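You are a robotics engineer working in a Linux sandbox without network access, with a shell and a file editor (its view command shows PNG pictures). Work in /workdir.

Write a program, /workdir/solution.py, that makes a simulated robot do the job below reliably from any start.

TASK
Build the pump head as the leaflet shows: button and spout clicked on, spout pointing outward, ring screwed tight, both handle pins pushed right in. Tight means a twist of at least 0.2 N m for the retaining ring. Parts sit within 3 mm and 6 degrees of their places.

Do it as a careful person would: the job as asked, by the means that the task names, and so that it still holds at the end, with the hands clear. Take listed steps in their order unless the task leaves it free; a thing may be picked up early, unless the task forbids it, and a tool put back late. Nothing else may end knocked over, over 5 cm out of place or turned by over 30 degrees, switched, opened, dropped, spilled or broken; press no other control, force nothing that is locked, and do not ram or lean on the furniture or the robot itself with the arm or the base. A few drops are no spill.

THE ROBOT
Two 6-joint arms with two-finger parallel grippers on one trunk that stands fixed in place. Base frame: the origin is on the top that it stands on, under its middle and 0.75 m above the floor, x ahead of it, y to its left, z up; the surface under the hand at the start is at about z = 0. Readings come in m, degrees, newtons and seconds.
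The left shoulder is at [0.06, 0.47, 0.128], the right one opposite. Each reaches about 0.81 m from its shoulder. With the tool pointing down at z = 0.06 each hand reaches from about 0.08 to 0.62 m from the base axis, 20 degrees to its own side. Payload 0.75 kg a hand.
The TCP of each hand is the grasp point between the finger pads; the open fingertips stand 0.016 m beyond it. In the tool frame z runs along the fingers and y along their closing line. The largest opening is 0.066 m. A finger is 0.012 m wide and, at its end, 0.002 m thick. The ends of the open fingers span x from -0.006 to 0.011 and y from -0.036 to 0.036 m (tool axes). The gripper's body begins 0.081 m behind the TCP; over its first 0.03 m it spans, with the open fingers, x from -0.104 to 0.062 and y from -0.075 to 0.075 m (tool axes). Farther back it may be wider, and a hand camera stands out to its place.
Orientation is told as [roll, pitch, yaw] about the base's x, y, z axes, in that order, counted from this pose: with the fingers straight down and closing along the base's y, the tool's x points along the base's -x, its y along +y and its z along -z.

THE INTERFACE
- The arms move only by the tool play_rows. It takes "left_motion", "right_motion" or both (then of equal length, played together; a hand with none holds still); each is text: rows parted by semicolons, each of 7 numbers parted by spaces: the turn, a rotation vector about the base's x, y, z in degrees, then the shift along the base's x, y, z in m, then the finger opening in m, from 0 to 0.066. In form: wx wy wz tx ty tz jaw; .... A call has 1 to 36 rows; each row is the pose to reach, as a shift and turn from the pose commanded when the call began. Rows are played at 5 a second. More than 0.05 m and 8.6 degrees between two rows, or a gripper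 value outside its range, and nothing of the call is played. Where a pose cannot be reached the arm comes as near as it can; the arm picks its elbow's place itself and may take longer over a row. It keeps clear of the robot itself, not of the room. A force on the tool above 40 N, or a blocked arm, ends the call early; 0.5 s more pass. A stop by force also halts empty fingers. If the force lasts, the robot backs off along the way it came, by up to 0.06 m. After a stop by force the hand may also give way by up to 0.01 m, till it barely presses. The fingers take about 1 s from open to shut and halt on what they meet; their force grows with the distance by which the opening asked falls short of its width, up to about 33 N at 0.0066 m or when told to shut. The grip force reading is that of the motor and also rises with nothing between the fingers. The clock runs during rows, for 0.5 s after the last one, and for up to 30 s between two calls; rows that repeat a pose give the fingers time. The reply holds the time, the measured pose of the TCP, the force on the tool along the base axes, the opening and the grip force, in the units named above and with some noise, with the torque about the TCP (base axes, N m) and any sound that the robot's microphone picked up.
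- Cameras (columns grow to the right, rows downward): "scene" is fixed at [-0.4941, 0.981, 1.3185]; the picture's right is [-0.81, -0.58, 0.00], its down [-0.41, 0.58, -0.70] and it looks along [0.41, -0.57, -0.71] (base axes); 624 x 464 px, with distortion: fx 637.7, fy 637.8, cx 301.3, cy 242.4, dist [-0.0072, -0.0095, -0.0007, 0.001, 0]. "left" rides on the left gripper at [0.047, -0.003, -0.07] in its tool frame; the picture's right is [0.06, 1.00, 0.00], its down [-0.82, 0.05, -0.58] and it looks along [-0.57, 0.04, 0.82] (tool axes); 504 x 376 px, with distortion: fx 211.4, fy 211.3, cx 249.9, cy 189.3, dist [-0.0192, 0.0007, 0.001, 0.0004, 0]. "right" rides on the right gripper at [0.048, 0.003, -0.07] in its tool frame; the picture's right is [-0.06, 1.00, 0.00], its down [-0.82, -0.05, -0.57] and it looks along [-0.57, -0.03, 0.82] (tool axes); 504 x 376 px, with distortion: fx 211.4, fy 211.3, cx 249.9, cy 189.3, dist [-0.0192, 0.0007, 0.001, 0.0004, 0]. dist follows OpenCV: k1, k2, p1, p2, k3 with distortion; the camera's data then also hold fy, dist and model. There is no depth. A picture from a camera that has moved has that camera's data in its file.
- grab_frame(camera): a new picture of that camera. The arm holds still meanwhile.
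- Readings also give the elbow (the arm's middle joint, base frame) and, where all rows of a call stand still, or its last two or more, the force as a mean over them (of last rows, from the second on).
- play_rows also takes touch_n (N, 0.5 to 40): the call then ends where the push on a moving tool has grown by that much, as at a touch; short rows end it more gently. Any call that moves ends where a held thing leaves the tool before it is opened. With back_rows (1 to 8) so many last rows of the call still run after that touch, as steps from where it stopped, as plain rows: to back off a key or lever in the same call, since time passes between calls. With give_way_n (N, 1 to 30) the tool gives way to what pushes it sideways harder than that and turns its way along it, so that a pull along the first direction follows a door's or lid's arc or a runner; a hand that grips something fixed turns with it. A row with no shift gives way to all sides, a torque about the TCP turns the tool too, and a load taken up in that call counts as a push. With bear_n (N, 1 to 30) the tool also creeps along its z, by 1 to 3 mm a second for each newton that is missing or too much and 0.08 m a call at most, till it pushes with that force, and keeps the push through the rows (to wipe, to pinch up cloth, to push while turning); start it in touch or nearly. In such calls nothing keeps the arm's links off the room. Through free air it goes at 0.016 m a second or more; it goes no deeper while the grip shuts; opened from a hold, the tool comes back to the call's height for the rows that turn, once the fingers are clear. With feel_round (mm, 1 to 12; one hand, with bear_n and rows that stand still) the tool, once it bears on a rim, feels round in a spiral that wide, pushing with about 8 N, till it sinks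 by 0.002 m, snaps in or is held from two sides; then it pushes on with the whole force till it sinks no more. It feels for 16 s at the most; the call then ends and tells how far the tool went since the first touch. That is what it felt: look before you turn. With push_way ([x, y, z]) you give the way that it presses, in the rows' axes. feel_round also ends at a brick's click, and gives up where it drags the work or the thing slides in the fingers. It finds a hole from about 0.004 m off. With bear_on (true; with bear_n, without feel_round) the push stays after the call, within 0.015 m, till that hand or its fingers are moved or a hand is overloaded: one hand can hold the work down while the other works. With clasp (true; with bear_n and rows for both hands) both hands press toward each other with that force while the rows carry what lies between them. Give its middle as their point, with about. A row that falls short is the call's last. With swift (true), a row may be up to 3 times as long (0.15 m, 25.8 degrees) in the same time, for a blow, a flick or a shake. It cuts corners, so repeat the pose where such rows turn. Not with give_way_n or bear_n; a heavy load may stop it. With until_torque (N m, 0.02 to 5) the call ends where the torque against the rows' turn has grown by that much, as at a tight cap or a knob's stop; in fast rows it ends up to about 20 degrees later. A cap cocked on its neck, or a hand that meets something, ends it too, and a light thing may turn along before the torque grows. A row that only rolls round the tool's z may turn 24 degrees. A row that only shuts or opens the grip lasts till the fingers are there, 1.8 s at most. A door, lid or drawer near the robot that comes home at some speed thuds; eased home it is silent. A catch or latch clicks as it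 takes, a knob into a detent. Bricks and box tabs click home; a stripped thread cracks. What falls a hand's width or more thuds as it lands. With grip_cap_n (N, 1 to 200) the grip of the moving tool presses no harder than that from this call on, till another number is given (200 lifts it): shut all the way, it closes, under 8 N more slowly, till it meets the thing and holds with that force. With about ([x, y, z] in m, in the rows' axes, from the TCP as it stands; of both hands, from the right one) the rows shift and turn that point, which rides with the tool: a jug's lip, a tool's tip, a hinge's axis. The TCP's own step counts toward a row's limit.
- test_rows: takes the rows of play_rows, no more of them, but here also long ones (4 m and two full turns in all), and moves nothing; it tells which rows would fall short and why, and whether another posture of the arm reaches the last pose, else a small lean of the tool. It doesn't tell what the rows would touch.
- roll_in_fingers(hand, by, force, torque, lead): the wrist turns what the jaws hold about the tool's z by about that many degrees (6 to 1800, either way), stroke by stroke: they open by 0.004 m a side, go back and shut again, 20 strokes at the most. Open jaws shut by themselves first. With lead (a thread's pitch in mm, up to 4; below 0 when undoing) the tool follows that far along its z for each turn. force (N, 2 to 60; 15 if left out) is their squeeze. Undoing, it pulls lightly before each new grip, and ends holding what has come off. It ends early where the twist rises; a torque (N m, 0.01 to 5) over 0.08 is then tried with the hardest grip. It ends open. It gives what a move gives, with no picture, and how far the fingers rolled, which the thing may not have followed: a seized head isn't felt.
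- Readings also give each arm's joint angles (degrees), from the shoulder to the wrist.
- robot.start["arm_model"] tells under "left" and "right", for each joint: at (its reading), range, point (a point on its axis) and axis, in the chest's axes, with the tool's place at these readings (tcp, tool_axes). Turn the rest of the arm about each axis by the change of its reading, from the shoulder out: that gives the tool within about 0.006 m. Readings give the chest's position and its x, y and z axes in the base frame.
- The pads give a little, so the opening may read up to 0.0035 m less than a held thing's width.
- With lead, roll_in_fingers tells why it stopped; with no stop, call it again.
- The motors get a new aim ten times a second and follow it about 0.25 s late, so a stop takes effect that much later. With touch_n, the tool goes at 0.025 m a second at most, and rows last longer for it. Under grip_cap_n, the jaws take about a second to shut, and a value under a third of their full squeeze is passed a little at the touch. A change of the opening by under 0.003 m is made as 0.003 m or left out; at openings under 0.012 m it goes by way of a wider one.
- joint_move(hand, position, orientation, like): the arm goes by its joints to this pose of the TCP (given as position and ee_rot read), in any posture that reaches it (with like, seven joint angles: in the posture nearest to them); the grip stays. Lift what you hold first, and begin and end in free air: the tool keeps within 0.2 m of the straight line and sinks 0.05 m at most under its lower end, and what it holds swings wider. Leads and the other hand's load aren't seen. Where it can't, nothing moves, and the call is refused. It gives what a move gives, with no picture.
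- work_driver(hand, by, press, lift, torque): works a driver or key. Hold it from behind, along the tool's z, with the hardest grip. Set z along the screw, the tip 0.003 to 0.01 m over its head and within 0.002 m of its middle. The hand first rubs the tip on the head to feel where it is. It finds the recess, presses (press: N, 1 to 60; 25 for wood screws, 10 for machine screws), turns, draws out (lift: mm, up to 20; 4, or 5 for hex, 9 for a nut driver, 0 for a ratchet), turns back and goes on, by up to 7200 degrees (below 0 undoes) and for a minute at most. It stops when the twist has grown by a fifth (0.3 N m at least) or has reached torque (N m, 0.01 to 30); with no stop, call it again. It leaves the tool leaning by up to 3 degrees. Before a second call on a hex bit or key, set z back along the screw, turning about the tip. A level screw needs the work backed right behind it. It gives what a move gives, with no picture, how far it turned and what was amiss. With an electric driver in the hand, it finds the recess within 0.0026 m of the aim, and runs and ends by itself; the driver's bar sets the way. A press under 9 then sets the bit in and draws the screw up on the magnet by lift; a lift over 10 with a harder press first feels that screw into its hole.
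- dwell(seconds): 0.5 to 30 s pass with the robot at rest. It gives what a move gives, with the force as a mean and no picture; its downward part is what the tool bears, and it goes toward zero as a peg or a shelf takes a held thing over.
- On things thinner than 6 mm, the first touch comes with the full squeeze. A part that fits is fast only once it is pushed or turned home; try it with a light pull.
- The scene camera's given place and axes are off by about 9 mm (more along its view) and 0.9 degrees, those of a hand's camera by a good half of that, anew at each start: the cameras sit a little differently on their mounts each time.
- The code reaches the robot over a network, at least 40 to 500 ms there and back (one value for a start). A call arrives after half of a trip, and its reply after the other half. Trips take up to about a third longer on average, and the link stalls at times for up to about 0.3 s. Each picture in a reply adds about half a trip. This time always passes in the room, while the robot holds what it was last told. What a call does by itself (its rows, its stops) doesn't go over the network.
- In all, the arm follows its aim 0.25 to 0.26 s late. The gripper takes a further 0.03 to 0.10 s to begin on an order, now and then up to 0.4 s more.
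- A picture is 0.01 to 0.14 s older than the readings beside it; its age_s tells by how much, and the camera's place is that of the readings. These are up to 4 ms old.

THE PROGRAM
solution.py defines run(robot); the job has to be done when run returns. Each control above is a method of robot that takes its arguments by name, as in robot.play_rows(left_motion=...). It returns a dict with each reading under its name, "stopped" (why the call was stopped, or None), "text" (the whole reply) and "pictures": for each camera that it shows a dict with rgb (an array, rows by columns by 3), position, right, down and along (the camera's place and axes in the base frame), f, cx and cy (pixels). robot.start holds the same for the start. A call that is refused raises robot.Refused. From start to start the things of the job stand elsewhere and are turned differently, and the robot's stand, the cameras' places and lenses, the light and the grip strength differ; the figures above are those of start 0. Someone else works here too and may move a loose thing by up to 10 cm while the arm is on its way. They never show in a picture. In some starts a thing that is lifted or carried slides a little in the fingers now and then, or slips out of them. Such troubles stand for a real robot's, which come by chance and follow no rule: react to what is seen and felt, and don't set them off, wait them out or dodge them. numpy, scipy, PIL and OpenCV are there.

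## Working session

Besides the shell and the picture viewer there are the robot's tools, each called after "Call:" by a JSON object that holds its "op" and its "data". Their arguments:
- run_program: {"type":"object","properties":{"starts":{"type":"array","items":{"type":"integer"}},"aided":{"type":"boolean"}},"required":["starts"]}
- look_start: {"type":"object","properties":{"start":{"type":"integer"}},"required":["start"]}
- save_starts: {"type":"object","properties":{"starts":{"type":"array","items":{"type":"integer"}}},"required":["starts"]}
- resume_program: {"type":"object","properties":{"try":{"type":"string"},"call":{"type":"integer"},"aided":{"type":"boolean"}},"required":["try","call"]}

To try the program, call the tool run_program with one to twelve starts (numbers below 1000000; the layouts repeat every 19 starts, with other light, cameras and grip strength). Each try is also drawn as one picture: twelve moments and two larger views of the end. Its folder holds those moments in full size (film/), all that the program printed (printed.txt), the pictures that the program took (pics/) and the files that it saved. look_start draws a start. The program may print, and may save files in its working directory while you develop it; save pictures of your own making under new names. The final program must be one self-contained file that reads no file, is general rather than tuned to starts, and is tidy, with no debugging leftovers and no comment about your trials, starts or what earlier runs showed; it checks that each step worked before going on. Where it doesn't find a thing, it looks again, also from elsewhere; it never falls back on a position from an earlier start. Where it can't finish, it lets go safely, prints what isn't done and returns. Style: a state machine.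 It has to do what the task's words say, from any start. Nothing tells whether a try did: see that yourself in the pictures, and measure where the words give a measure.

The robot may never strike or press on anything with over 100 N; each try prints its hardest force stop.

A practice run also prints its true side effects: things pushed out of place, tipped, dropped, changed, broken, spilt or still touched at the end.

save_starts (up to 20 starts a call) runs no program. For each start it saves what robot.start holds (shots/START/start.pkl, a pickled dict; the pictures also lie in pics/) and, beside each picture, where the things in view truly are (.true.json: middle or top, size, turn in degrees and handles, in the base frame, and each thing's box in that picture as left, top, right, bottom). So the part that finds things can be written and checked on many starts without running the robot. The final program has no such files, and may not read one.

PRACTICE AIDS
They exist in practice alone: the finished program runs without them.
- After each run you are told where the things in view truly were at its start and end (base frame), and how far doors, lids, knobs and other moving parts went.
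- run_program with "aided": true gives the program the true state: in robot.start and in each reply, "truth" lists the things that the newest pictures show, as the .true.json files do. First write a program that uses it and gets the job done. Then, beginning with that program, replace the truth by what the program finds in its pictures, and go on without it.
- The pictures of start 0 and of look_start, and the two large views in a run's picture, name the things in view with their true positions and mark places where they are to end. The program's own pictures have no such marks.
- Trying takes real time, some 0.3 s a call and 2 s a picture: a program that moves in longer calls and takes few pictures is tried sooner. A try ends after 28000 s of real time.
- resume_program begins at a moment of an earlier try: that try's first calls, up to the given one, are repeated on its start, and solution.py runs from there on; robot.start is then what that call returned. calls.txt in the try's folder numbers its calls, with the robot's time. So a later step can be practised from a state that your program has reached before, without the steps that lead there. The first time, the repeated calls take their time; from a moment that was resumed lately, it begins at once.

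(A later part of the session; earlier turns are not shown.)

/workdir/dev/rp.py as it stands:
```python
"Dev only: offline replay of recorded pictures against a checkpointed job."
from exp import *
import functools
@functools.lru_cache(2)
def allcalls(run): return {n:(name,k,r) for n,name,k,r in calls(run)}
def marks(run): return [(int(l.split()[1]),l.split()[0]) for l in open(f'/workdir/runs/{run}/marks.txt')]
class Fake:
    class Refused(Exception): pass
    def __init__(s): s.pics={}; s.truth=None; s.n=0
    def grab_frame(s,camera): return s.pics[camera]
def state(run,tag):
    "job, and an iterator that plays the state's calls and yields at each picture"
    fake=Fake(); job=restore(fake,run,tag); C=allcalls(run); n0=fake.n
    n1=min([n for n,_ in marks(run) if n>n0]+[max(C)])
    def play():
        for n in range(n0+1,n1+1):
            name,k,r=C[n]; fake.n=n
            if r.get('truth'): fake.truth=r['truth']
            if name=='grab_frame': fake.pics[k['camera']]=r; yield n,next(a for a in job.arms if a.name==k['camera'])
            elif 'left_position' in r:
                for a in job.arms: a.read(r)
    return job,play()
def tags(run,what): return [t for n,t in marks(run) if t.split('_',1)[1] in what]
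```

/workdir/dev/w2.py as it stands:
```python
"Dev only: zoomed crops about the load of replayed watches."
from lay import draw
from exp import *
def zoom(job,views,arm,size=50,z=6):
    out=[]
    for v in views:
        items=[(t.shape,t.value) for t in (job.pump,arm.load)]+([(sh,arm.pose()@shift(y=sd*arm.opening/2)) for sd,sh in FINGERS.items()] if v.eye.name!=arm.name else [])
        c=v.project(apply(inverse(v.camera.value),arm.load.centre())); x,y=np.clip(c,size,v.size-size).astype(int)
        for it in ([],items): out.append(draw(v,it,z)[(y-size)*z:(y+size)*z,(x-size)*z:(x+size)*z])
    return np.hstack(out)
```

```bash
cd /workdir; cat src/90_job.py src/82_plans.py
```

```text
# -------------------------------------------------------------------------------------- the state machine

STEPS = ['valve', 'spring', 'bellows', 'button', 'ring', 'screw', 'spout', 'handle', 'pin', 'pin', 'pinch']
WORDS = {'screw': 'the ring is not tight', 'pinch': 'the pins are not pushed right in'}
LEAD, SCREWED = 3.7, 46.5                                    # the ring's travel in a turn, and its height when tight
JAMMED = 9.5                                                 # mm; a pin so far out has not entered its lug
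MOST_TROUBLES = 12                                           # for one step


class Job(Fitter):
    """Each state does one thing, checks it and returns the next state. Any trouble leads to the state recover."""

    def __init__(self, robot):
        super().__init__(robot)
        self.steps = list(STEPS)                             # those that are left
        self.troubles, self.tries = collections.Counter(), collections.Counter()      # by the number of steps left
        self.option = self.lookout = None

    def advance(self, state):
        try:
            return state()
        except (Trouble, self.robot.Refused) as trouble:
            print(f'{state.__name__}: {trouble}')
            return self.recover if self.count(self.troubles) < MOST_TROUBLES else self.finish

    def count(self, counter):
        """Counts one more event for the present step; returns how many there were before."""
        counter[len(self.steps)] += 1
        return counter[len(self.steps)] - 1

    def teams(self):
        """The work for which the pump has to stand well now; with a loose ring on it, it cannot be moved."""
        if not self.part:
            return self.pinch_teams()
        return [[self.fittings(self.part)] + [self.screwings()[::9]] * ('screw' in self.steps)]

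    def confirm(self, part, views):
        """Ends a part's step if the views show it in a seat."""
        self.measure(part, views)
        seat = self.seat_of(part)
        if seat is None:
            raise Trouble(f'the {part.kind} is not in its seat')
        self.join(part, seat @ shift(z=max(self.off(part, seat)[2], 0) * (part.kind == 'pin')))
        self.steps.pop(0)

    def survey(self):
        self.take_stock()
        return self.choose

    def choose(self):
        """Decides from the facts what comes next."""
        if not self.steps:
            return self.finish
        self.part = self.thing(self.steps[0])
        if self.pump.lost or self.part and self.part.lost:
            return self.search
        if self.part and not self.holder(self.part) and self.seat_of(self.part) is not None:
            return self.check
        return self.screw if self.steps[0] == 'screw' else self.arrange

    def search(self):
        """Looks for a thing that is not where it was: first near there, then all over the bench."""
        thing, hints = self.pump if self.pump.lost else self.part, []
        if thing is self.part:
            hints = [(0.05, self.pump.value @ seat @ shift(z=out))
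                     for seat in self.free_seats(thing.kind) for out in (0, *FITS[thing.kind].stages)]
        thing.searches += 1
        if thing.searches % 3:
            views = self.overlook(thing.last_seen, 3)
            if thing is self.part:
                self.fit(self.pump, views)
                hints += [(-0.05, M) for M in perches(thing, views, self.standing())]
            self.locate(thing, views, 0.18, hints)
        if thing.lost:
            for arm in self.arms:
                self.park(arm)
            views = [view for arm in self.free_arms() for view in self.sweep(arm)]
            self.locate(thing, views, 0.4 if thing.handled else np.inf, hints)
        if thing.lost:
            raise Trouble(f'the {thing.kind} is nowhere to be seen')
        return self.choose

    def arrange(self):
        """Moves or turns the pump if the next step is hard to do where it stands, or if it bars the way to the part."""
        loose = self.part and not self.holder(self.part)
        if loose and distance(self.part.value, self.pump.value) < 130 and not self.holds(self.part):
            self.part.lost = self.shift_pump([[]], np.inf)
            if self.part.lost:
                return self.choose
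        elif not (loose and self.on_pump(self.part)):
            self.shift_pump(self.teams())
        return self.fetch if self.part else self.pinch

    def fetch(self):
        """Gets the next part into a hand that can fit it."""
        _, self.option = self.easiest(self.fittings(self.part))
        if not self.option:
            return self.relay
        route = self.option.route
        if not self.holder(self.part):
            self.take(route.arm.other if route.first else route.arm, self.part, route.first or route.grip)
            return self.fetch
        if route.first:
            self.hand_over(self.part, route)
            return self.fetch
        return self.insert

    def relay(self):
        """Lays a part that cannot be fitted from where it is in an easier place."""
        holds = self.holds(self.part)
        if not holds or self.count(self.troubles) >= MOST_TROUBLES:
            self.part.lost = not self.holder(self.part)
            raise Trouble(f'no grip brings the {self.part.kind} to its place')
        arm = holds[0].arm
        if not arm.load:
            self.take(arm, self.part, holds[0].grip)
        self.set_down(arm, self.free_spot(arm))
        self.fit(self.part, [arm.look()])
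        return self.choose

    def insert(self):
        """Brings the part over the pump, aims it under the other hand's eye and feeds it to its seat."""
        arm, seat, kind = self.option.arm, self.option.seat, self.part.kind
        fit, feed = FITS[kind], {'handle': self.hook, 'pin': self.thread}.get(kind, self.feed)
        self.park(arm.other)
        self.travel(arm, self.pump.value @ self.option.above)
        self.post(self.option)
        arm.line(self.tool_at(arm, seat, fit.entry + 8), speed=8)
        arm.way_out, clicks = arm.pose(), arm.clicks
        self.watch(arm, drift=1.5)
        for _ in range(5):
            aimed = seat @ spiral(self.count(self.tries))
            arm.line(self.tool_at(arm, aimed, fit.entry + 3), speed=4)
            self.offer(arm, aimed @ shift(z=fit.entry + 2.5), fit.tolerance)
            if feed(arm, aimed, fit.stages) or arm.clicks > clicks:
                break
        else:
            raise Trouble(f'the {kind} does not go in')
        self.part.unfit = kind in CLICKING and not self.press_home(arm, aimed, clicks)
        if self.part.unfit:
            raise Trouble(f'the {kind} does not click')
        if kind == 'handle':
            arm.line(self.tool_at(arm, shift(HANDLE_GAP + 2.5) @ seat, 0.3), speed=3)
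        self.let_go(arm)
        return self.check

    def check(self):
        """Looks whether the released part sits in its seat."""
        arm = self.lookout and self.option.arm
        self.confirm(self.part, [arm.look(), arm.other.look(self.lookout)] if arm else self.overlook(self.pump.centre(), 2))
        self.lookout = None
        return self.choose

    def screw(self):
        """Turns the ring by one stroke. It is tight once it resists from the start of a stroke."""
        ring, turned = next(t for t in self.fitted if t.kind == 'ring'), self.screw_stroke()
        height = self.fitted[ring][2, 3] / MM - turned * LEAD / 360 if turned > 30 else SCREWED
        self.fitted[ring] = shift(z=max(height, SCREWED))
        self.reshape()
        if turned > 30:
            if self.count(self.tries) >= 5:
                raise Trouble('the ring does not get tight')
            return self.screw
        self.fit(self.pump, self.overlook(self.pump.centre(), 2), 10, None)
        self.steps.pop(0)
        return self.choose

    def pinch(self):
        """Pushes the pins home and looks how deep each of them is."""
        self.pinch_pins(PINCHES if self.count(self.tries) else PINCHES[:-1])
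        views = self.overlook(self.pump.centre(), 2)
        for pin in [t for t in self.fitted if t.kind == 'pin']:
            self.single_out(pin)
            self.steps.insert(0, 'pin')
            self.confirm(pin, views)
        pin, out = max(self.pins_out().items(), key=lambda item: item[1])
        if out > JAMMED and self.tries[len(self.steps)] > 1:
            self.single_out(pin)
            self.steps.insert(0, 'pin')
            pin.unfit = True
        if out > 1.5:
            raise Trouble(f'a pin still stands out by {out:.0f} mm')
        self.steps.pop(0)
        return self.choose

    def recover(self):
        """Takes the hands out of tight places and makes sure of their aims."""
        self.lookout = None
        for arm in self.arms:
            if arm.way_out is not None:
                arm.play(arm.easing())
                if not arm.load:
                    arm.fingers(max(arm.asked, arm.opening + 8))
                arm.leave()
            arm.home(arm.q)
        for arm in self.arms:
            if arm.load and (arm.load is not self.part or arm.load.lost):
                self.unload(arm)
        return self.choose

    def finish(self):
        """Sets down what is held, takes the hands clear and tells what is not done."""
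        for arm in self.arms:
            try:
                if arm.way_out is not None and not arm.load:
                    self.let_go(arm)
                if arm.load:
                    self.unload(arm)
                self.park(arm)
            except (Trouble, self.robot.Refused) as trouble:
                print(f'finish: {trouble}')
        undone = [WORDS.get(step, f'the {step} is not fitted') for step in self.steps]
        print('Not done: ' + '; '.join(undone) if undone else 'The pump head is built.')


def spiral(tries):
    """How far aside a part is aimed: not at all at first, then at places farther and farther round its seat."""
    return shift(*1.3 * np.sqrt(max(tries % 10 - 1, 0)) * turn(EZ, 137.5 * tries)[:2, 0])


def run(robot):
    job = Job(robot)
    state = job.survey
    while state:
        state = job.advance(state)
# ------------------------------------------------------------------------------------------- planning

# A part's seats in the housing; how far out along its axis it enters and is fed to; how well it is aimed;
# the cost of a view that is good enough for that; and how far from its seat it may end up.
Fit = collections.namedtuple('Fit', 'seats entry stages tolerance view leeway')
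FITS = {
    'valve': Fit([shift(z=14)], 12, [4], [0.6, 0.6, 1, 1.5, 1.5, 30], 1.5, [3, 3, 3]),
    'spring': Fit([shift(z=20)], 9, [3], [0.8, 0.8, 1, 1.5, 1.5, 30], 1.5, [3, 3, 3]),
    'bellows': Fit([shift(z=20)], 34, [28, 15, 1.5], [0.5, 0.5, 1, 0.7, 0.7, 30], 1.5, [3, 3, 3]),
    'button': Fit([shift(z=58)], 8, [2], [0.5, 0.5, 1, 1, 1, 30], 1.5, [4, 4, 4]),
    'ring': Fit([shift(z=52)], 10, [0.5], [0.5, 0.5, 1, 0.6, 0.6, 30], 1.5, [3, 3, 3]),
    'spout': Fit([shift(64.2, 0, 18.9)], 11, [6], [0.4, 0.4, 1, 1, 1, 1], 1, [4, 4, 4]),
    'handle': Fit([shift(z=27.7)], 16.5, [5, 0.5], [1, 0.8, 1, 0.6, 0.6, 0.6], 1, [1.8, 3, 3]),
    'pin': Fit([shift(0, side * 30, 35.7) @ turn(EX, -side * 90) for side in (1, -1)],
               24, [20, 13, 5], [0.4, 0.4, 1, 1, 1, 30], 0.75, [3, 3, 18]),
}
HANDLE_GAP = 4                                               # the handle comes down this far short of its stops
APPROACH = shift(-18, 0, -50)                                # from a grip to the pose at which its thing is looked at
STANCES = np.array([pose(p=MIDDLE + spot) @ turn(EZ, yaw)
                    for spot in grid((0.17, 0.02), (0.21, 0.02), (0, 1)) for yaw in range(0, 360, 30)])
MEETINGS = np.array([pose(p=MIDDLE + spot + EZ * z) @ turn(EZ, yaw) @ turn(EX, roll) @ turn(EY, pitch)
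                     for spot in grid((0.1, 0.1), (0.1, 0.1), (0, 1)) for z in (0.09, 0.14, 0.2, 0.3)
                     for yaw, roll, pitch in grid((40, 20), (15, 15), (20, 20))])
LOOKOUTS = lookouts((30, 42, 54, 66), (140, 165, 200, 245, 300))
PIN_HEAD = shift(z=35)

Route = collections.namedtuple('Route', 'cost arm grip tool first meeting')        # first: the other hand's grip, if any
Option = collections.namedtuple('Option', 'cost arm grip tool above seat route')   # poses in the housing's frame


def effort(arm, M):
    """The cost of one or many tool poses: the arm's strain and the tool's lean."""
    lean = np.arccos(np.clip(-M[..., 2, 2], -1, 1)) / DEG
    return arm.strain(M) + np.where(lean < 56, (lean / 25) ** 2, np.inf)


def price(option, stances):
    """The cost of an option with the pump at one or many poses."""
    return option.cost + effort(option.arm, stances @ option.tool) + 0.3 * option.arm.strain(stances @ option.above)


class Planner(Bench):
    """Chooses hands, grips and places."""

    def takings(self, thing, families):
        """For each free arm and each family of grips, the easiest way to take a thing where it lies."""
        dots, mat = self.obstacles(thing.centre(), thing), thing.lowest() / MM * (thing.lowest() < 5 * MM)
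        for arm, family in itertools.product(self.free_arms(), families):
            tools = thing.value @ np.array([grip.tool for grip in family])
            cost, k = cheapest(effort(arm, tools) + 0.3 * arm.strain(tools @ APPROACH),
                               lambda k: cramped(tools[k], dots, family[k], family[k].wide, mat))
            if k is not None:
                yield Route(cost, arm, family[k], family[k].tool, None, None)

    def holds(self, thing, families=()):
        """The ways to have a part in a hand with a grip of some families, or with any; the easiest first."""
        arm, families = self.holder(thing), families or SHIFTING[thing.kind] + FITTING[thing.kind]
        if arm:
            return [Route(0, arm, arm.grip, inverse(arm.point()), None, None) for f in families if arm.grip in f]
        return sorted(self.takings(thing, families), key=first)

    def passing(self, giving, grips):
        """The easiest way for the other hand to take a part over with one of some grips, or None."""
        giver, taker, dots = giving.arm, giving.arm.other, self.obstacles()
        fingers, best = apply(giving.tool, hand_dots(round(giving.grip.width + 6))), None
        for grip in grips:
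            a, b = giving.tool[:3, 2], grip.tool[:3, 2]
            room = min(clearance(grip.tool @ back, fingers, grip.width, grip.wide, mat=-1000)
                       for back in (np.eye(4), APPROACH)) if angle(a, b) > 70 else 0
            least = 4 + giving.cost + 3 * ramp(room, 8, 2) + (angle(b, -EZ) / 25) ** 2
            if room > 2 and (best is None or least < best.cost - 1):
                across = unit(b - a) * giver.side
                up = unit(np.cross(across, np.cross(0.01 * giving.tool[:3, 0] - a - b, across)))
                X = MEETINGS @ inverse(pose(np.c_[np.cross(across, up), across, up], grip.site[:3, 3]))
                hands = (giver, X @ giving.tool), (taker, X @ grip.tool), (taker, X @ grip.tool @ APPROACH)
                over_pump = ramp(np.linalg.norm(X[:, :2, 3] - self.pump.value[:2, 3], axis=1), 0.13, 0.06)
                cost, k = cheapest(sum(arm.strain(M) for arm, M in hands) + 6 * X[:, 2, 3] + over_pump, lambda k: max(
                    0 if clearance(M[k], dots, 0, OPEN) > 25 else np.inf for _, M in hands))
                if k is not None and (best is None or least + cost < best.cost):
                    best = Route(least + cost, taker, grip, grip.tool, giving.grip, X[k])
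        return best

    def free_seats(self, kind):
        return [seat for seat in FITS[kind].seats
                if all(t.kind != kind or distance(M, seat) > 30 for t, M in self.fitted.items())]

    def seat_of(self, part):
        """The free seat in which a part sits, by what was last seen and heard of it; else None."""
        for seat in [] if part.unfit else self.free_seats(part.kind):
            M = inverse(self.pump.value @ seat) @ part.value
            turned = angle(M[:3, 2], EZ) if part.kind in ROUND else np.linalg.norm(log_turn(M[:3, :3])) / DEG
            if (abs(M[:3, 3]) / MM < FITS[part.kind].leeway).all() and turned < (10 if part.kind == 'pin' else 6):
                return seat

    def on_pump(self, part):
        under = relief([self.pump])[cells(part.dots())]
        return np.any((under > 0) & (part.dots()[:, 2] > 18 * MM))

    def fittings(self, thing):
        """The options for bringing a part to a free seat: at once, or else by way of the other hand."""
        options = self.seatings(thing, self.holds(thing, FITTING[thing.kind]))
        if all(option.cost + (angle(option.tool[:3, 2], -EZ) / 25) ** 2 > 3 for option in options):
            givings = self.holds(thing)
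            for family in FITTING[thing.kind]:
                routes = filter(None, (self.passing(giving, family) for giving in givings))
                options += self.seatings(thing, sorted(itertools.islice(routes, 4), key=first)[:2])
        return options

    def seatings(self, thing, routes):
        fit, options, spins = FITS[thing.kind], [], SPINS if thing.kind in ROUND else [0]
        for route, seat, spin in itertools.product(routes, self.free_seats(thing.kind), spins):
            seat = shift(-HANDLE_GAP * (thing.kind == 'handle')) @ seat @ turn(EZ, spin)
            tool, outside = seat @ shift(z=fit.stages[-1]) @ route.tool, seat @ shift(z=fit.entry + 9)
            if tool[2, 2] < -0.55:
                cost = route.cost / 2 + cramped(tool, self.pump.shape.dots, route.grip, route.grip.width + 4)
                above = shift(z=SAFE_HEIGHT + 6 - outside[2, 3] / MM) @ outside @ route.tool
                options.append(Option(cost, route.arm, route.grip, tool, above, seat, route))
        return [option for option in options if option.cost < np.inf]

    def pokings(self, arm, seat):
        """The options for pushing on the head of a pin with an edge of the shut fingers."""
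        head, options = seat @ PIN_HEAD, []
        for swing, lean, (spin, x) in itertools.product(range(-30, 31, 15), (30, 40, 50), ((0, 7.9), (180, -1.9))):
            edge = shift(x, 0, TIP_Z)
            tool = (pose(p=head[:3, 3] - MM * EZ) @ turn(EZ, heading(head[:3, 2]) + swing) @ turn(EY, lean) @ turn(EZ, spin)
                    @ DOWN @ inverse(edge))
            above = pose(p=0.03 * head[:3, 2] + 0.05 * EZ) @ tool
            options.append(Option((swing / 30) ** 2 + (50 - lean) / 30, arm, Grip(edge, 0, 0), tool, above, seat, None))
        return options

    def screwings(self):
        """The options for taking the ring from straight above."""
        grips = [Grip(shift(z=62), 59.8, 5, spin, pad=0) for spin in range(0, 360, 5)]
        return [Option(0, arm, grip, grip.tool, grip.tool @ shift(z=-35), None, None)
                for arm in self.arms for grip in grips]

    def easiest(self, options):
        """The cost of the best of some options with the pump where it stands, and that option."""
        def hindrance(k):
            option = options[k]
            M = self.pump.value @ option.tool
            tight = 0.5 * cramped(M, self.obstacles(M[:3, 3], self.pump), option.grip, option.grip.width + 4)
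            if not option.route or tight == np.inf:
                return tight
            return tight + 2 * max(0, self.lookout_for(option)[0] - FITS[self.part.kind].view)

        cost, k = cheapest(np.array([price(option, self.pump.value) for option in options]), hindrance)
        return cost, None if k is None else options[k]

    def crowding(self, stances):
        """The cost of places for the pump that are out of the way or near other things."""
        dots, spots = self.obstacles(but=self.pump), stances[:, :2, 3]
        room = 118 if any(t.kind == 'ring' for t in self.fitted) else 90
        gaps = [cKDTree(dots[dots[:, 2] > low * MM, :2]).query(spots)[0] / MM - radius
                for low, radius in ((0, 60), (8.5, 80), (24, room), (120, 135))]
        return np.sum(((spots - MIDDLE[:2]) / 0.13) ** 2, 1) + 2 * ramp(np.min(gaps, 0), 12, -25), np.min(gaps[:2], 0)

    def trouble_at(self, stance, teams):
        """The cost of a step with the pump at some pose, with all that would hinder the hands and their sight."""
        now, self.pump.value = self.pump.value, stance
        cost = min(sum(self.easiest(role)[0] for role in team) for team in teams)
        self.pump.value = now
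        return cost

    def pump_move(self, teams, urge):
        """A better place for the pump, if moving it is worth while: arm, grip and goal; else None.

        Each team lists roles that have to be filled at once, and each role lists its options."""
        stances = np.vstack([[self.pump.value], STANCES])
        costs, gaps = self.crowding(stances)
        staying = urge + costs[0] + 2 * self.trouble_at(self.pump.value, teams)
        stances, costs = STANCES[gaps[1:] > 5], costs[1:][gaps[1:] > 5]
        least = np.min([sum(functools.reduce(np.minimum, (price(o, stances) for o in role), np.inf + costs)
                            for role in team) for team in teams], 0)
        families = FITTING['pump' if any(t.kind == 'ring' for t in self.fitted) else 'housing']
        routes = list(self.takings(self.pump, singly(families)))
        if not routes:
            return None
        carrying = 0.25 * np.array([route.cost + effort(route.arm, stances @ route.tool) for route in routes])
        costs += carrying.min(0) + 2 * np.linalg.norm(stances[:, :3, 3] - self.pump.value[:3, 3], axis=1)
        rough, best = costs + 2 * least, (staying - 2.5, None)
        for _ in range(16):
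            k = rough.argmin()
            if rough[k] < best[0]:
                route, total = routes[carrying[:, k].argmin()], costs[k] + 2 * self.trouble_at(stances[k], teams)
                best = min(best, (total, (route.arm, route.grip, stances[k])), key=first)
                rough[np.linalg.norm((stances - stances[k])[:, :2] * [1, 1, 1, 8], axis=(1, 2)) < 0.6] = np.inf
        return best[1]

    def lookout_for(self, option):
        """The cost of the pose from which the other hand best sees a part about to enter its seat, and that pose."""
        part, watcher, around = self.part.shape, option.arm.other, self.pump.dots()
        goal = self.pump.value @ option.seat @ shift(z=FITS[self.part.kind].entry + 2.5)
        M, target = goal @ option.route.tool, apply(goal, part.centre * [0, 0, 0.5])
        around = around[np.linalg.norm(around - target, axis=1) < 0.02 + part.radius]
        marks = np.vstack([apply(goal, part.dots[part.few]), around[np.linspace(0, len(around) - 1, 140).astype(int)]])
        covers = np.vstack([hand(round(option.grip.width)).triangles(M), part.triangles(goal),
                            self.pump.shape.triangles(self.pump.value)])
        worker = [apply(N, hand_dots(OPEN)) for N in (M, self.pump.value @ option.tool, self.pump.value @ option.above)]
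        dots = np.vstack([self.obstacles(target), *worker])
        poses = pose(p=target) @ LOOKOUTS
        cameras = (poses @ watcher.mount.value)[:, :3, 3]

        def unseen(k):
            if clearance(poses[k], dots, OPEN, OPEN) < 12:
                return np.inf
            x, y, z = apply(inverse(poses[k] @ watcher.mount.value), marks).T
            blocks = np.vstack([covers, hand(OPEN).triangles(poses[k])]) - cameras[k]
            seen = (abs(x) < 1.1 * z) & (abs(y) < 0.8 * z) & ~hidden(marks - cameras[k], blocks)
            return -0.7 * np.log(np.clip(seen.reshape(2, -1).mean(1) / 0.35, 0.01, 1)).sum()

        blur = np.linalg.norm(cameras - target, axis=1) / (0.4 + abs(unit(cameras - target) @ M[:3, 1]))
        cost, k = cheapest(0.3 * watcher.strain(poses) + np.log(blur / 0.1), unseen)
        return cost, None if k is None else poses[k]

    def free_spot(self, arm):
        """A pose in which to lay the load on the bare mat, with the hand upright, where it is easy to take again."""
        def awkward(M):
            tool = M @ inverse(arm.point())
            return angle(tool[:3, 2], -EZ) + 3 * distance(tool, over_mat(tool, arm.grip.wide))

        shape, dots, spins = arm.load.shape, self.obstacles(), SPINS if arm.load.kind in ROUND else [0]
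        M = min((laid(shape, rest @ turn(EZ, spin)) for rest in RESTS[arm.load.kind] for spin in spins), key=awkward)
        steps = grid((0.15, 0.03), (0.21, 0.03), (0, 1))
        spots = MIDDLE + 0.15 * arm.side * EY + steps
        free = cKDTree(dots[:, :2]).query(spots[:, :2])[0] - shape.radius
        costs = np.sum((steps / 0.12) ** 2, 1) + 10 * ramp(free, 0.05, 0) + arm.strain(np.array([pose(DOWN[:3, :3], p) for p in spots]))
        goals = np.array([pose(p=spot) @ turn(EZ, yaw) @ M for spot in spots for yaw in range(0, 360, 30)])
        tools = goals @ inverse(arm.point())
        _, k = cheapest(np.repeat(costs, 12) + arm.strain(tools), lambda k: cramped(tools[k], dots, arm.grip, OPEN, -100))
        if k is None:
            raise Trouble(f'there is no free spot for the {arm.load.kind}')
        return goals[k]
```

```bash
cd /workdir/dev; cat w1.py; ls ../runs | grep 037; ls /tmp/core_* ; cat runner.py
```

```text
"Dev only: replays the watches of recorded inserts and compares with the truth."
from rp import *
from w2 import zoom
from multiprocessing import Pool
def errors(job,arm):
    k=job.part.kind; T=true(job.robot,NAME[k]); H=true(job.robot,'housing')
    if not T or not H: return None
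    P=job.pump.value; h=apply(P,SHAPES['housing'].centre); est=arm.load.centre()-h
    t=min(T,key=lambda t:np.linalg.norm(np.array(t[0])-H[0][0]-est))
    Rt=turn(EZ,H[0][1]-90)[:3,:3]
    e=(P[:3,:3].T@est-Rt.T@(np.array(t[0])-H[0][0]))/MM
    return e,angle(arm.load.value[:3,2],P[:3,2]),t[2],(heading(P[:3,0])-H[0][1]+90+180)%360-180 if k in ROUND else (heading(arm.load.value[:3,0])-heading(P[:3,0])-t[1]+H[0][1]+180)%360-180
def one(a):
    run,t=a; job,it=state(run,t); arm=job.option.arm; out=[]; last=None; count=0
    if not arm.load: return out
    if RESET: arm.taken=arm.held=nudge(arm.grip.held,gap(arm.taken,arm.grip.held)*[1,0,1,0,0,0]*(abs(gap(arm.taken,arm.grip.held)[4])<1.5*DEG))
    for t_ in job.fitted:
        if t_.kind=='ring' and job.part.kind!='ring': job.fitted[t_]=shift(z=46.5); job.reshape()
    job.lookout=None
    for n,a in it:
        try:
            if a is arm.other and last==(n-1,arm):
                if count==0: job.fit(job.pump,[a.look()],25,turns=range(-6,7,2))
                GAIN.clear(); t0=time.time(); vs=job.watch(arm,[6,1.5,0.5][min(count,2)]); count+=1; e=errors(job,arm)
                out.append((run[-7:],n,job.part.kind,job.off(arm.load,job.option.seat)[2],e,np.array(SC),np.array(GAIN[-2:]),gap(arm.held,arm.grip.held)/UNITS,time.time()-t0))
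                if n in PIC: snap(job,vs,f'/workdir/v/w{n}'); cv2.imwrite(f'/workdir/v/z{n}.png',zoom(job,vs,arm,40,5))
                if count>=MAXN: break
        except Trouble as e: out.append((run,n,str(e))); break
        last=n,a
    return out
GAIN=[]; _im=core.improve
def improve(sights,ties,search,margin,judges):
    s=mean_score(judges); r=_im(sights,ties,search,margin,judges); GAIN.append(mean_score(judges)-s); SC[:]=[x.score for x in sights if x.weight]; return r
core.improve=improve; SC=[]
RESET=False; MAXN=int(os.environ.get('N',5)); PIC=[int(x) for x in os.environ.get('PIC','').split()]
if __name__=='__main__':
    kinds=[a for a in sys.argv[1:] if a in NAME] or list(NAME); runs=[a for a in sys.argv[1:] if '_start' in a]
    jobs=[(r,t) for r in runs for t in tags(r,['insert']) if restore(None,r,t).part.kind in kinds]
    E=[]
    with Pool(2) as p:
        for out in p.imap(one,jobs):
            for o in out:
                if len(o)==3: print(*o)
                elif o[4] is None: print(*o[:3])
                elif E.append(np.r_[o[4][0],(o[4][1]-o[4][2]),o[4][3]]) or not os.environ.get('Q'): print('%s %d %-7s out %5.1f err %s tilt %4.1f/%d yaw %4.1f sc %s gain %s held %s'%(*o[:4],o[4][0].round(1),*o[4][1:],(o[5]*100).astype(int),(o[6]*100).astype(int),o[7][[0,2,4,5]].round(1)))
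    E=abs(np.array(E)); print(len(E),'med',np.median(E,0),'p80',np.percentile(E,80,0),'p95',np.percentile(E,95,0))
037_start19
037_start20
037_start21
037_start22
037_start23
037_start25
037_start26
037_start27
037_start29
037_start36
/tmp/core_038.py
/tmp/core_new.py
"Dev only: runs the state machine with a checkpoint before each state and a log in log.txt."
from exp import *
import traceback
def tr(robot,name):
    return ' '.join('(%d %d %d y%d t%d)'%(*np.round(np.array(c)/MM),y,t) for c,y,t,_ in true(robot,name))
LAST={}
def instrument(job,log):
    def wrap(name,after):
        f=getattr(Job,name)
        def g(self,*a,**k):
            try: r=f(self,*a,**k)
            except Trouble as e: log('   ',name,'!!',e,after(self,a,None)); raise
            log('   ',name,after(self,a,r)); return r
        setattr(Job,name,g)
    sh,fi,im=core.shown,core.find,core.improve
    def shown(t,sights):
        LAST['shown']='sc %s paint %.2f'%(np.array([s.score for s in sights if s.weight]),np.mean(paint_marks(sights)+[0])); return sh(t,sights)
    def find(*a):
        r=fi(*a); LAST['find']=r.score if r else -1; return r
    def improve(sights,*a):
        r=im(sights,*a); LAST['scores']=np.array([s.score for s in sights if s.weight]); return r
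    core.shown,core.find,core.improve=shown,find,improve
    def pic(b,views,name):
        if PICS[0]: snap(b,views,'p%04d_%s'%(b.robot.n,name),2)
    def fitlog(b,a,r):
        t=a[0]
        if t.lost: snap(b,a[1],'lost%04d_%s'%(b.robot.n,t.kind),2)
        return '%s %s at %s yaw %d true %s'%(t.kind,LAST.pop('shown',''),(t.centre()/MM).round(),heading(t.value[:3,0]),tr(b.robot,NAME.get(t.kind,t.kind)))
    wrap('fit',fitlog)
    def watchlog(b,a,r):
        if r: pic(b,r,'watch')
        return '%d %s sc %s true %s | %s'%(b.robot.n,b.off(a[0].load,b.option.seat).round(1) if a[0].load else '',LAST.get('scores'),tr(b.robot,NAME[b.part.kind]),tr(b.robot,'housing'))
    wrap('watch',watchlog)
    wrap('take',lambda b,a,r:'%s %s w %.1f z %s held %s'%(a[0].name,a[1].kind,a[0].opening,a[0].pose()[:3,2],(gap(a[0].held,a[2].held)/UNITS).round(1) if a[0].load else ''))
    def mlog(b,a,r):
        t=a[0]; snap(b,a[1],'m%04d_%s'%(b.robot.n,t.kind),2); off=min((b.off(t,s) for s in FITS[t.kind].seats),key=lambda o:np.linalg.norm(o[:3]))
        return '%s off %s %s true %s | %s'%(t.kind,off.round(1),LAST.pop('shown',''),tr(b.robot,NAME[t.kind]),tr(b.robot,'housing'))
    wrap('measure',mlog)
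    wrap('locate',lambda b,a,r:'%s lost %s sc %.2f at %s z %s true %s'%(a[0].kind,a[0].lost,LAST['find'],(a[0].centre()/MM).round(),a[0].value[:3,2],tr(b.robot,NAME.get(a[0].kind,a[0].kind))))
    wrap('press_home',lambda b,a,r:'%s F %s'%(r,a[0].force))
    wrap('screw_stroke',lambda b,a,r:'%s'%r)
PICS=[0]
def go(robot,run=None,tag=None,until=None,pics=0,before=None):
    robot=Spy(robot); f=open('log.txt','w'); PICS[0]=pics
    def log(*a): print(*a,file=f,flush=True)
    job=restore(robot,f'{run}_start{here()}',tag) if run else Job(robot); instrument(job,log)
    state=getattr(job,tag.split('_',1)[1]) if run else job.survey
    if before: state=before(job) or state
    real=sys.stdout
    class Tee:
        def write(s,x): real.write(x); f.write(x); f.flush()
        def flush(s): pass
    sys.stdout=Tee()
    try:
        while state:
            name=state.__name__
            if name!='choose': log('==',robot.n,'t',robot.last.get('clock'),name,job.steps[:1]); save(job,f'{robot.n}_{name}')
            if until and until(job,name): break
            state=job.advance(state)
    except Exception: log(traceback.format_exc()); print(traceback.format_exc()[-400:])
    sys.stdout=real
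def dropping(plan,seed=0):
    "dev hook: lets each listed kind fall once near the pump; plan = {kind: (least, most) mm from the place over its seat}"
    rng=np.random.default_rng(seed); real=Job.insert; plan=dict(plan)
    def insert(self):
        k=self.part.kind
        if k not in plan: return real(self)
        r=rng.uniform(*plan.pop(k)); a=rng.uniform(0,2*np.pi); arm=self.option.arm; self.park(arm.other)
        for _ in range(8):
            M=shift(r*np.cos(a),r*np.sin(a))@self.pump.value@self.option.above; a+=0.8
            if arm.joints(M) is not None: break
        self.travel(arm,M); t=arm.drop(); arm.fingers(OPEN); print('DROP',k,round(r),file=open('drops.txt','a'))
        raise Lost(t)
    Job.insert=insert
```

```bash
cd /workdir; cat src/50_fit.py src/70_arm.py
```

```text
# ---------------------------------------------------------------------------- fitting models to edges

MOST = 100                                                   # pixels; a longer outline tells no more than this


class Node:
    """A pose that an adjustment may change."""
    size = 6
    step = staticmethod(nudge)

    def __init__(self, value, free=True):
        self.value, self.free, self.spread = value.copy(), free, np.zeros((self.size, self.size))


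class Numbers(Node):
    """Plain numbers that an adjustment may change."""
    step = staticmethod(np.add)

    def __init__(self, values):
        self.size = len(values)
        super().__init__(np.array(values, float))


WORLD = Node(np.eye(4), free=False)


class Sight:
    """A shape, placed on a node by an offset, as one view shows it. With no weight it only covers others."""

    def __init__(self, view, shape, node, offset=np.eye(4), weight=1.0, camera=None, choose=None, most=np.inf):
        self.view, self.shape, self.node, self.offset, self.weight = view, shape, node, offset, weight
        self.camera, self.choose, self.most = camera or view.camera, choose, most
        self.count, self.score = 0, 0.0

    def pose(self):
        return inverse(self.camera.value) @ self.node.value @ self.offset

    def trace(self, others, spacing=2.5):
        """Takes the edge points that should be visible now; returns their directions.

        The walls of a glossy thing mirror the mat, so there only the edges of its upper faces are trusted."""
        self.edge, self.t, contour = self.view.outline(self.shape, self.pose(), others, spacing)
        self.points, directions = self.shape.on_edges(self.edge, self.t)
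        self.clear = np.where(self.shape.glossy[self.edge], self.shape.topside[self.edge], contour)
        self.trust = np.where(self.clear, 1, 0.4)
        if self.choose:
            self.trust = self.trust * self.choose(self.points, contour)
        self.trust = self.trust / max(1, self.trust.sum() * spacing / self.most)
        self.count = self.trust.sum()
        return directions

    def upper_dots(self, others, most=200):
        """The visible dots on the shape's upward faces, in the camera's frame."""
        shape, M = self.shape, self.pose()
        k = np.flatnonzero(shape.normals[shape.dot_face] @ (self.node.value @ self.offset)[2, :3] > 0.4)
        k = k[::1 + len(k) // most]
        points = apply(M, shape.dots[k])
        return points[self.view.shows(points, [shape.triangles(M), *others])]

    def paint_marks(self, others):
        """How well the picture suits the paint at each visible dot of the shape, but for those on glossy walls."""
        shape, M = self.shape, self.pose()
        faces, points = shape.dot_face[shape.few], apply(M, shape.dots[shape.few])
        seen = self.view.shows(points, [shape.triangles(M), *others])
        seen &= (shape.paint[faces] != PAINTS.index('gloss')) | (shape.normals[faces, 2] > 0.5)
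        columns, rows = self.view.project(points[seen]).round().astype(int).T
        return self.view.paints()[rows, columns, shape.paint[faces[seen]]] / 255

    def search(self, others, reach):
        M, directions = self.pose(), self.trace(others)
        if self.count:
            self.uv, self.normal = self.view.normals(apply(M, self.points), directions @ M[:3, :3].T)
            self.offsets, self.strengths = self.view.edge_peaks(self.uv, self.normal, reach)

    def equations(self, width):
        """The least-squares term of the edge points, each matched with its likeliest edge."""
        P = apply(self.pose(), self.points)
        misses = self.offsets - np.sum((self.view.project(P) - self.uv) * self.normal, 1)[:, None]
        liking = self.strengths / (1 + (misses / width) ** 2)
        best = np.arange(len(P)), liking.argmax(1)
        miss = misses[best]
        weight = self.weight * self.trust * liking[best] / (1 + (miss / width) ** 2) / (1 + width ** 2)
        self.score = float(self.trust @ (self.strengths[best] * np.exp(-0.8 * miss ** 2)) / self.count)
        n = self.normal * self.view.focal
        pull = np.c_[n, -np.sum(n * P[:, :2], 1) / P[:, 2]] / P[:, 2:] @ self.camera.value[:3, :3].T
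        world = apply(self.camera.value, P)
        nodes = [node for node in (self.node, self.camera) if node.free]
        slopes = [np.c_[pull, np.cross(world - n.value[:3, 3], pull)] * (1 if n is self.node else -1) for n in nodes]
        return nodes, np.hstack(slopes) if nodes else None, miss, weight


class Tie:
    """Something known beforehand: misses(), in standard deviations, should be small."""

    def __init__(self, nodes, misses):
        self.nodes, self.misses = [node for node in nodes if node.free], misses

    def slopes(self):
        now, columns = self.misses(), []
        for node in self.nodes:
            value = node.value
            for step in np.eye(node.size) * 1e-6:
                node.value = node.step(value, step)
                columns.append((now - self.misses()) / 1e-6)
            node.value = value
        return np.array(columns).reshape(-1, len(now)).T


def tie(node, M, sigma, on=WORLD):
    """The node stands at pose M in the frame of another; sigma is in mm and degrees, in that frame's axes."""
    return Tie([node, on], lambda: gap(inverse(on.value) @ node.value, M) / (UNITS * sigma))


def solve(terms):
    """One least-squares step; each term holds free nodes, slopes, misses and weights."""
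    nodes = list(dict.fromkeys(node for term in terms for node in term[0]))
    ends = np.cumsum([0] + [node.size for node in nodes])
    place = {node: np.arange(start, start + node.size) for node, start in zip(nodes, ends)}
    normal, right = np.eye(ends[-1]) * 1e-3, np.zeros(ends[-1])
    for group, slopes, misses, weights in terms:
        if group:
            k = np.concatenate([place[node] for node in group])
            normal[np.ix_(k, k)] += (slopes.T * weights) @ slopes
            right[k] += slopes.T @ (weights * misses)
    spread = np.linalg.inv(normal)
    step = spread @ right
    for node, k in place.items():
        node.value, node.spread = node.step(node.value, step[k]), spread[np.ix_(k, k)]


def adjust(sights, ties=(), reaches=(4, 2, 2)):
    """Moves all free nodes till the shapes' edges lie on the pictures' edges and the ties are kept."""
    for reach in reaches:
        for sight, others in covering(sights):
            sight.search(others, reach)
        slopes = [t.slopes() for t in ties]
        for width in np.maximum(reach * np.array([0.6, 0.35, 0.2, 0.2]), 0.5):
            solve([s.equations(width) for s in sights if s.weight and s.count]
                  + [(t.nodes, slope, t.misses(), 1) for t, slope in zip(ties, slopes)])


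def improve(sights, ties, search, margin, judges):
    """Adjusts anew after a search; keeps the outcome only if the judging sights score better by a margin."""
    poses, score = {node: node.value for s in sights for node in (s.node, s.camera)}, mean_score(judges)
    scores = {sight: (sight.score, sight.count) for sight in sights}
    search()
    adjust(sights, ties)
    if mean_score(judges) > score + margin:
        return True
    for node in poses:
        node.value = poses[node]
    for sight in sights:
        sight.score, sight.count = scores[sight]
    return False


def covering(sights):
    """Each sight that has weight, with the triangles of the other shapes that may cover it in its view."""
    poses = [s.pose() for s in sights]
    centres = np.array([apply(M, s.shape.centre) for s, M in zip(sights, poses)])
    sizes = np.arcsin(np.minimum([s.shape.radius for s in sights] / np.linalg.norm(centres, axis=1), 1))
    near = np.arccos(np.clip(unit(centres) @ unit(centres).T, -1, 1)) < sizes + sizes[:, None]
    for sight, row in zip(sights, near):
        if sight.weight:
            yield sight, [s.shape.triangles(M) for s, M, close in zip(sights, poses, row)
                          if close and s.view is sight.view and s is not sight]


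def mean_score(sights):
    return sum(s.score * s.count for s in sights) / (sum(s.count for s in sights) + 1e-9)
# ------------------------------------------------------------------------------------------- the arms

OPEN = 66
STIFFNESS = np.array([165, 265, 280, 52, 120, 20])            # N m for each radian that a joint is held back
JOINT_SETS = [3, 4, 5], [0, 3, 4, 5], [0, 2, 3, 4, 5], [0, 1, 3, 4, 5], [0, 1, 2, 3, 4, 5]   # the finest first


class Trouble(Exception):
    """A step did not go as it should."""


class Lost(Trouble):
    """A thing is not where it was thought to be."""

    def __init__(self, thing):
        super().__init__(f'the {thing.kind} is not where it was')
        thing.lost = True


class Arm(Eye):
    """A soft arm. Its joints rest below their aim and stick, so each aim has to lead its joint."""

    def __init__(self, robot, name):
        super().__init__(name, robot.start)
        self.robot, self.other = robot, None
        self.load = self.grip = None                         # the thing in the hand and the grip on it
        self.taken = self.held = None                        # the grip's site in the tool's frame, when last sure and now
        self.asked, self.aim, self.clicks = OPEN, None, 0
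        self.way_out = None                                  # while the hand is in a tight place: the pose to leave by
        self.read(robot.start)

    def read(self, reply):
        self.q = backward(self.side, read_pose(reply, self.name))
        self.opening = reply[self.name + '_gripper_width'] / MM
        self.force = np.array(reply.get(self.name + '_mean force') or reply[self.name + '_contact_force'])
        self.torque, self.squeeze = np.array(reply[self.name + '_torque']), reply[self.name + '_grip_force']

    def pose(self):
        return self.tool(self.q)

    def point(self):
        """The load's pose in the tool's frame."""
        return self.held @ inverse(self.grip.site)

    def dots(self):
        """Dots on the hand and its load."""
        dots = apply(self.pose(), hand_dots(round(self.opening)))
        return np.vstack([dots, apply(self.pose() @ self.point(), self.load.shape.dots[::5])]) if self.load else dots

    def load_box(self):
        """The box round the load in the tool's frame, in millimetres."""
        if self.load:
            corners = apply(self.point(), self.load.shape.corners) / MM
            return np.array([corners.min(0), corners.max(0)])

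    def look(self, correction=None):
        """A new view, from where the joints put the camera; a correction of that place may be known."""
        view = self.view(self.robot.grab_frame(camera=self.name)['pictures'][self.name], self.q, self.opening)
        if correction:
            view.camera.value = correction.value @ view.camera.value
        beside = hand(round(self.other.opening)).triangles(inverse(view.camera.value) @ self.other.pose())
        view.cover(np.vstack([view.covers, beside]))
        return view

    def hand_sights(self, view, camera):
        """The sights of this hand, which rides with its camera, in a view of the other hand."""
        def slim_part(points, contour):
            return contour & (points[:, 2] > -45 * MM)
        tool = inverse(self.mount.value)
        return [Sight(view, shape, camera, tool @ shift(y=side * self.opening / 2), choose=slim_part, most=MOST / 2)
                for side, shape in FINGERS.items()] + [Sight(view, HAND_BODY, camera, tool, weight=0)]

    # ---- reach

    def readings(self, M):
        """The joint readings at which the tool truly stands at one or many poses, and their room in degrees."""
        q = backward(self.side, M)
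        q = 2 * q - self.true_joints(q)
        return q, np.minimum(q - LOWEST, HIGHEST - q) / DEG

    def joints(self, M):
        q, room = self.readings(M)
        return np.clip(q, LOWEST, HIGHEST) if (room > -1.5).all() else None

    def strain(self, M):
        """How awkward one or many poses are, from 0 up; endless if out of reach."""
        q, room = self.readings(M)
        near_ends = ramp(room, np.array([4, 5, 35, 30, 15, 25]), 0) @ [2, 1, 3, 1, 1, 1]
        return np.where((room > [1, 1, 12, 2, 2, 2]).all(-1), near_ends + 0.5 * levers(q)[..., 1], np.inf)

    def raised(self, M, height):
        """The joint readings for the pose M, lifted till fingers and load are above a height, and leant if need be."""
        lowest = apply(M, np.vstack([TIP_Z * EZ, *([box_corners(self.load_box())] if self.load else [])]) * MM)[:, 2].min()
        outward = unit((M[:3, 3] - SHOULDER * [1, self.side, 1]) * [1, 1, 0])
        for lean in (0, 8, 16, 25, 35):
            q = self.joints(nudge(M, np.r_[EZ * max(0, height * MM - lowest), np.cross(outward, EZ) * lean * DEG]))
            if q is not None:
                return q

    # ---- orders

    def lead(self, q, way):
        """How far the aim has to lie from q to move each joint one way (-1 or 1), or to leave it at rest (0)."""
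        load = levers(q)
        sag = np.array([0, 0.16, 0, 0, 0, 0]) + load * [0, 1.7, 0.47, 0.31, 0.16, 0]
        stick = np.array([0.13, 0.47, 0.38, 0.13, 0.2, 0.14]) + abs(load) * [0, 0.94, 0, 0, 0, 0]
        return (way * stick - sag) * DEG

    def home(self, q):
        """Goes to some joint readings by an absolute order, after which the aim is known exactly."""
        aim = q + self.lead(q, 0)
        M = forward(self.side, aim)
        angles = Rotation.from_matrix(M[:3, :3] @ DOWN[:3, :3]).as_euler('xyz', degrees=True)
        self.note(self.robot.joint_move(hand=self.name, position=M[:3, 3].tolist(), orientation=angles.tolist()), aim)

    def rows(self, aims):
        start = forward(self.side, self.aim)
        steps = [gap(forward(self.side, q), start) for q in aims]
        return ';'.join('%.4f %.4f %.4f %.6f %.6f %.6f %.4f' % (*d[3:] / DEG, *d[:3], self.asked * MM) for d in steps)

    def play(self, aims, opening=None, others=None, **options):
        """Sends the aims as rows of one call, with the other arm's if there are any."""
        self.asked = self.asked if opening is None else min(opening, OPEN)
        orders = {self: aims, self.other: others} if others else {self: aims}
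        reply = self.robot.play_rows(**{arm.name + '_motion': arm.rows(a) for arm, a in orders.items()}, **options)
        self.other.read(reply)
        for arm, a in orders.items():
            arm.note(reply, a[-1])
        self.clicks += len(re.findall('snap|click', reply['text']))
        if self.load and ('left the tool' in str(reply['stopped']) or self.opening < 0.4 * self.grip.width):
            raise Lost(self.drop())
        if reply['stopped']:
            raise Trouble(f"the {self.name} arm was stopped: {reply['stopped']}")

    def note(self, reply, aim):
        self.read(reply)
        if reply['stopped']:
            self.aim = self.q.copy()
        elif re.search('out of reach|f[ae]ll short', reply['text']):
            self.aim = self.q + self.lead(self.q, 0)
        else:
            self.aim = np.array(aim)

    def drop(self):
        """Notes that the load has left the hand, and where; returns it."""
        thing, self.load = self.load, None
        thing.value = self.pose() @ self.point()
        thing.last_seen, thing.handled = thing.centre(), True
        return thing

    # ---- moves

    def step(self, change, rows=1):
        """Moves the joints by a small change and leaves them at rest."""
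        q, way = self.q, ways(change)
        aims = [q + change * k / rows + self.lead(q, way) for k in [*range(rows + 1), rows, rows]]
        self.play(aims + [q + change + self.lead(q, 0)])

    def settle(self, goal, tolerance, point=np.eye(4), tries=8):
        """Steps till a pose that rides with the tool is at the goal, within a tolerance along the goal's axes."""
        scale = np.kron(np.eye(2), goal[:3, :3].T) / (UNITS * tolerance)[:, None]
        extra = np.zeros(6)
        for _ in range(tries):
            miss = scale @ gap(goal, self.pose() @ point)
            if abs(miss).max() < 1:
                return
            slopes = scale @ jacobian(self.side, self.true_joints(self.q), point)
            for joints in JOINT_SETS:
                change = np.zeros(6)
                change[joints] = np.linalg.lstsq(slopes[:, joints], miss, rcond=None)[0]
                if abs(miss - slopes @ change).max() < 0.75:
                    break
            if abs(change).max() > 5 * DEG:
                self.line(goal @ inverse(point), speed=5)
                continue
            before = self.q
            self.step(change + extra * ways(change), 1 + int(abs(change).max() / (2 * DEG)))
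            stuck = (change != 0) & (abs(self.q - before) < 0.04 * DEG)
            extra = np.where(stuck, np.minimum(extra + 0.07 * DEG, 0.3 * DEG), 0)

    def follow(self, path, opening=None, **options):
        """Plays a path of joint readings and leaves the joints at rest."""
        path = np.array([self.q, *path])
        way = ways(np.diff(path, axis=0))
        aims = [q + self.lead(q, w) for q, w in zip([*path, path[-1], path[-1]], [way[0], *way, way[-1], 0])]
        for part in np.array_split(aims, (len(aims) + 13) // 14):
            self.play(part, opening, **options)

    def swing(self, *corners, opening=None):
        """Goes through some joint readings, from each to the next on the shortest way of the joints."""
        self.follow(joint_path([self.q, *corners]), opening, swift=True)

    def line(self, M, opening=None, speed=15):
        """Goes to the pose M on a straight line, by up to speed mm a row."""
        start = self.pose()
        d = gap(M, start)
        rows = int(1.3 * max(np.linalg.norm(d[:3]) / MM / speed, np.linalg.norm(d[3:]) / DEG / 5)) + 1
        path, room = self.readings(np.array([nudge(start, d * f) for f in eased(rows)]))
        if not (room > np.minimum(-0.8, room[0] - 0.3)).all():
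            raise Trouble(f'the {self.name} arm cannot reach there')
        self.follow(path, opening)

    def leave(self):
        """Goes straight out of a tight place."""
        M, self.way_out = self.way_out, None
        self.line(M, speed=8)

    def pushing(self, force, point):
        """Aims that build up a force (N, base axes) at a pose that rides with the tool, and keep it a while."""
        q, slopes = self.q, jacobian(self.side, self.true_joints(self.q), point)
        way = ways(np.linalg.solve(slopes, np.r_[unit(force) * 2 * MM, 0, 0, 0]))
        return [q + self.lead(q, way) + slopes[:3].T @ force / STIFFNESS * min(1, k / 5) for k in range(8)]

    def easing(self):
        """Aims that take all push off the tool."""
        return list(np.linspace(self.aim, self.q + self.lead(self.q, 0), 4)[1:])

    def fingers(self, opening):
        """Moves the fingers alone."""
        self.play([self.aim] * 3, opening)


def ways(change):
    return np.clip(change / (0.02 * DEG), -1, 1)


def joint_path(corners):
    """The rows of joint readings on a way through some corners, slower at each of them."""
    path = []
    for a, b in zip(corners, corners[1:]):
        turned = np.abs(b - a) / DEG
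        if turned.max() > 0.01:
            rows = int(max(turned @ [0.21, 0.21, 0.17, 0.08, 0.08, 0], turned.sum() / 11)) + 2
            path += [a + (b - a) * f for f in eased(rows)]
    return path or corners[-1:]


def eased(n):
    """n fractions of a way, with a soft start and a soft end."""
    t = np.arange(1, n + 1) / n
    return t - 0.6 * np.sin(2 * np.pi * t) / (2 * np.pi)
```

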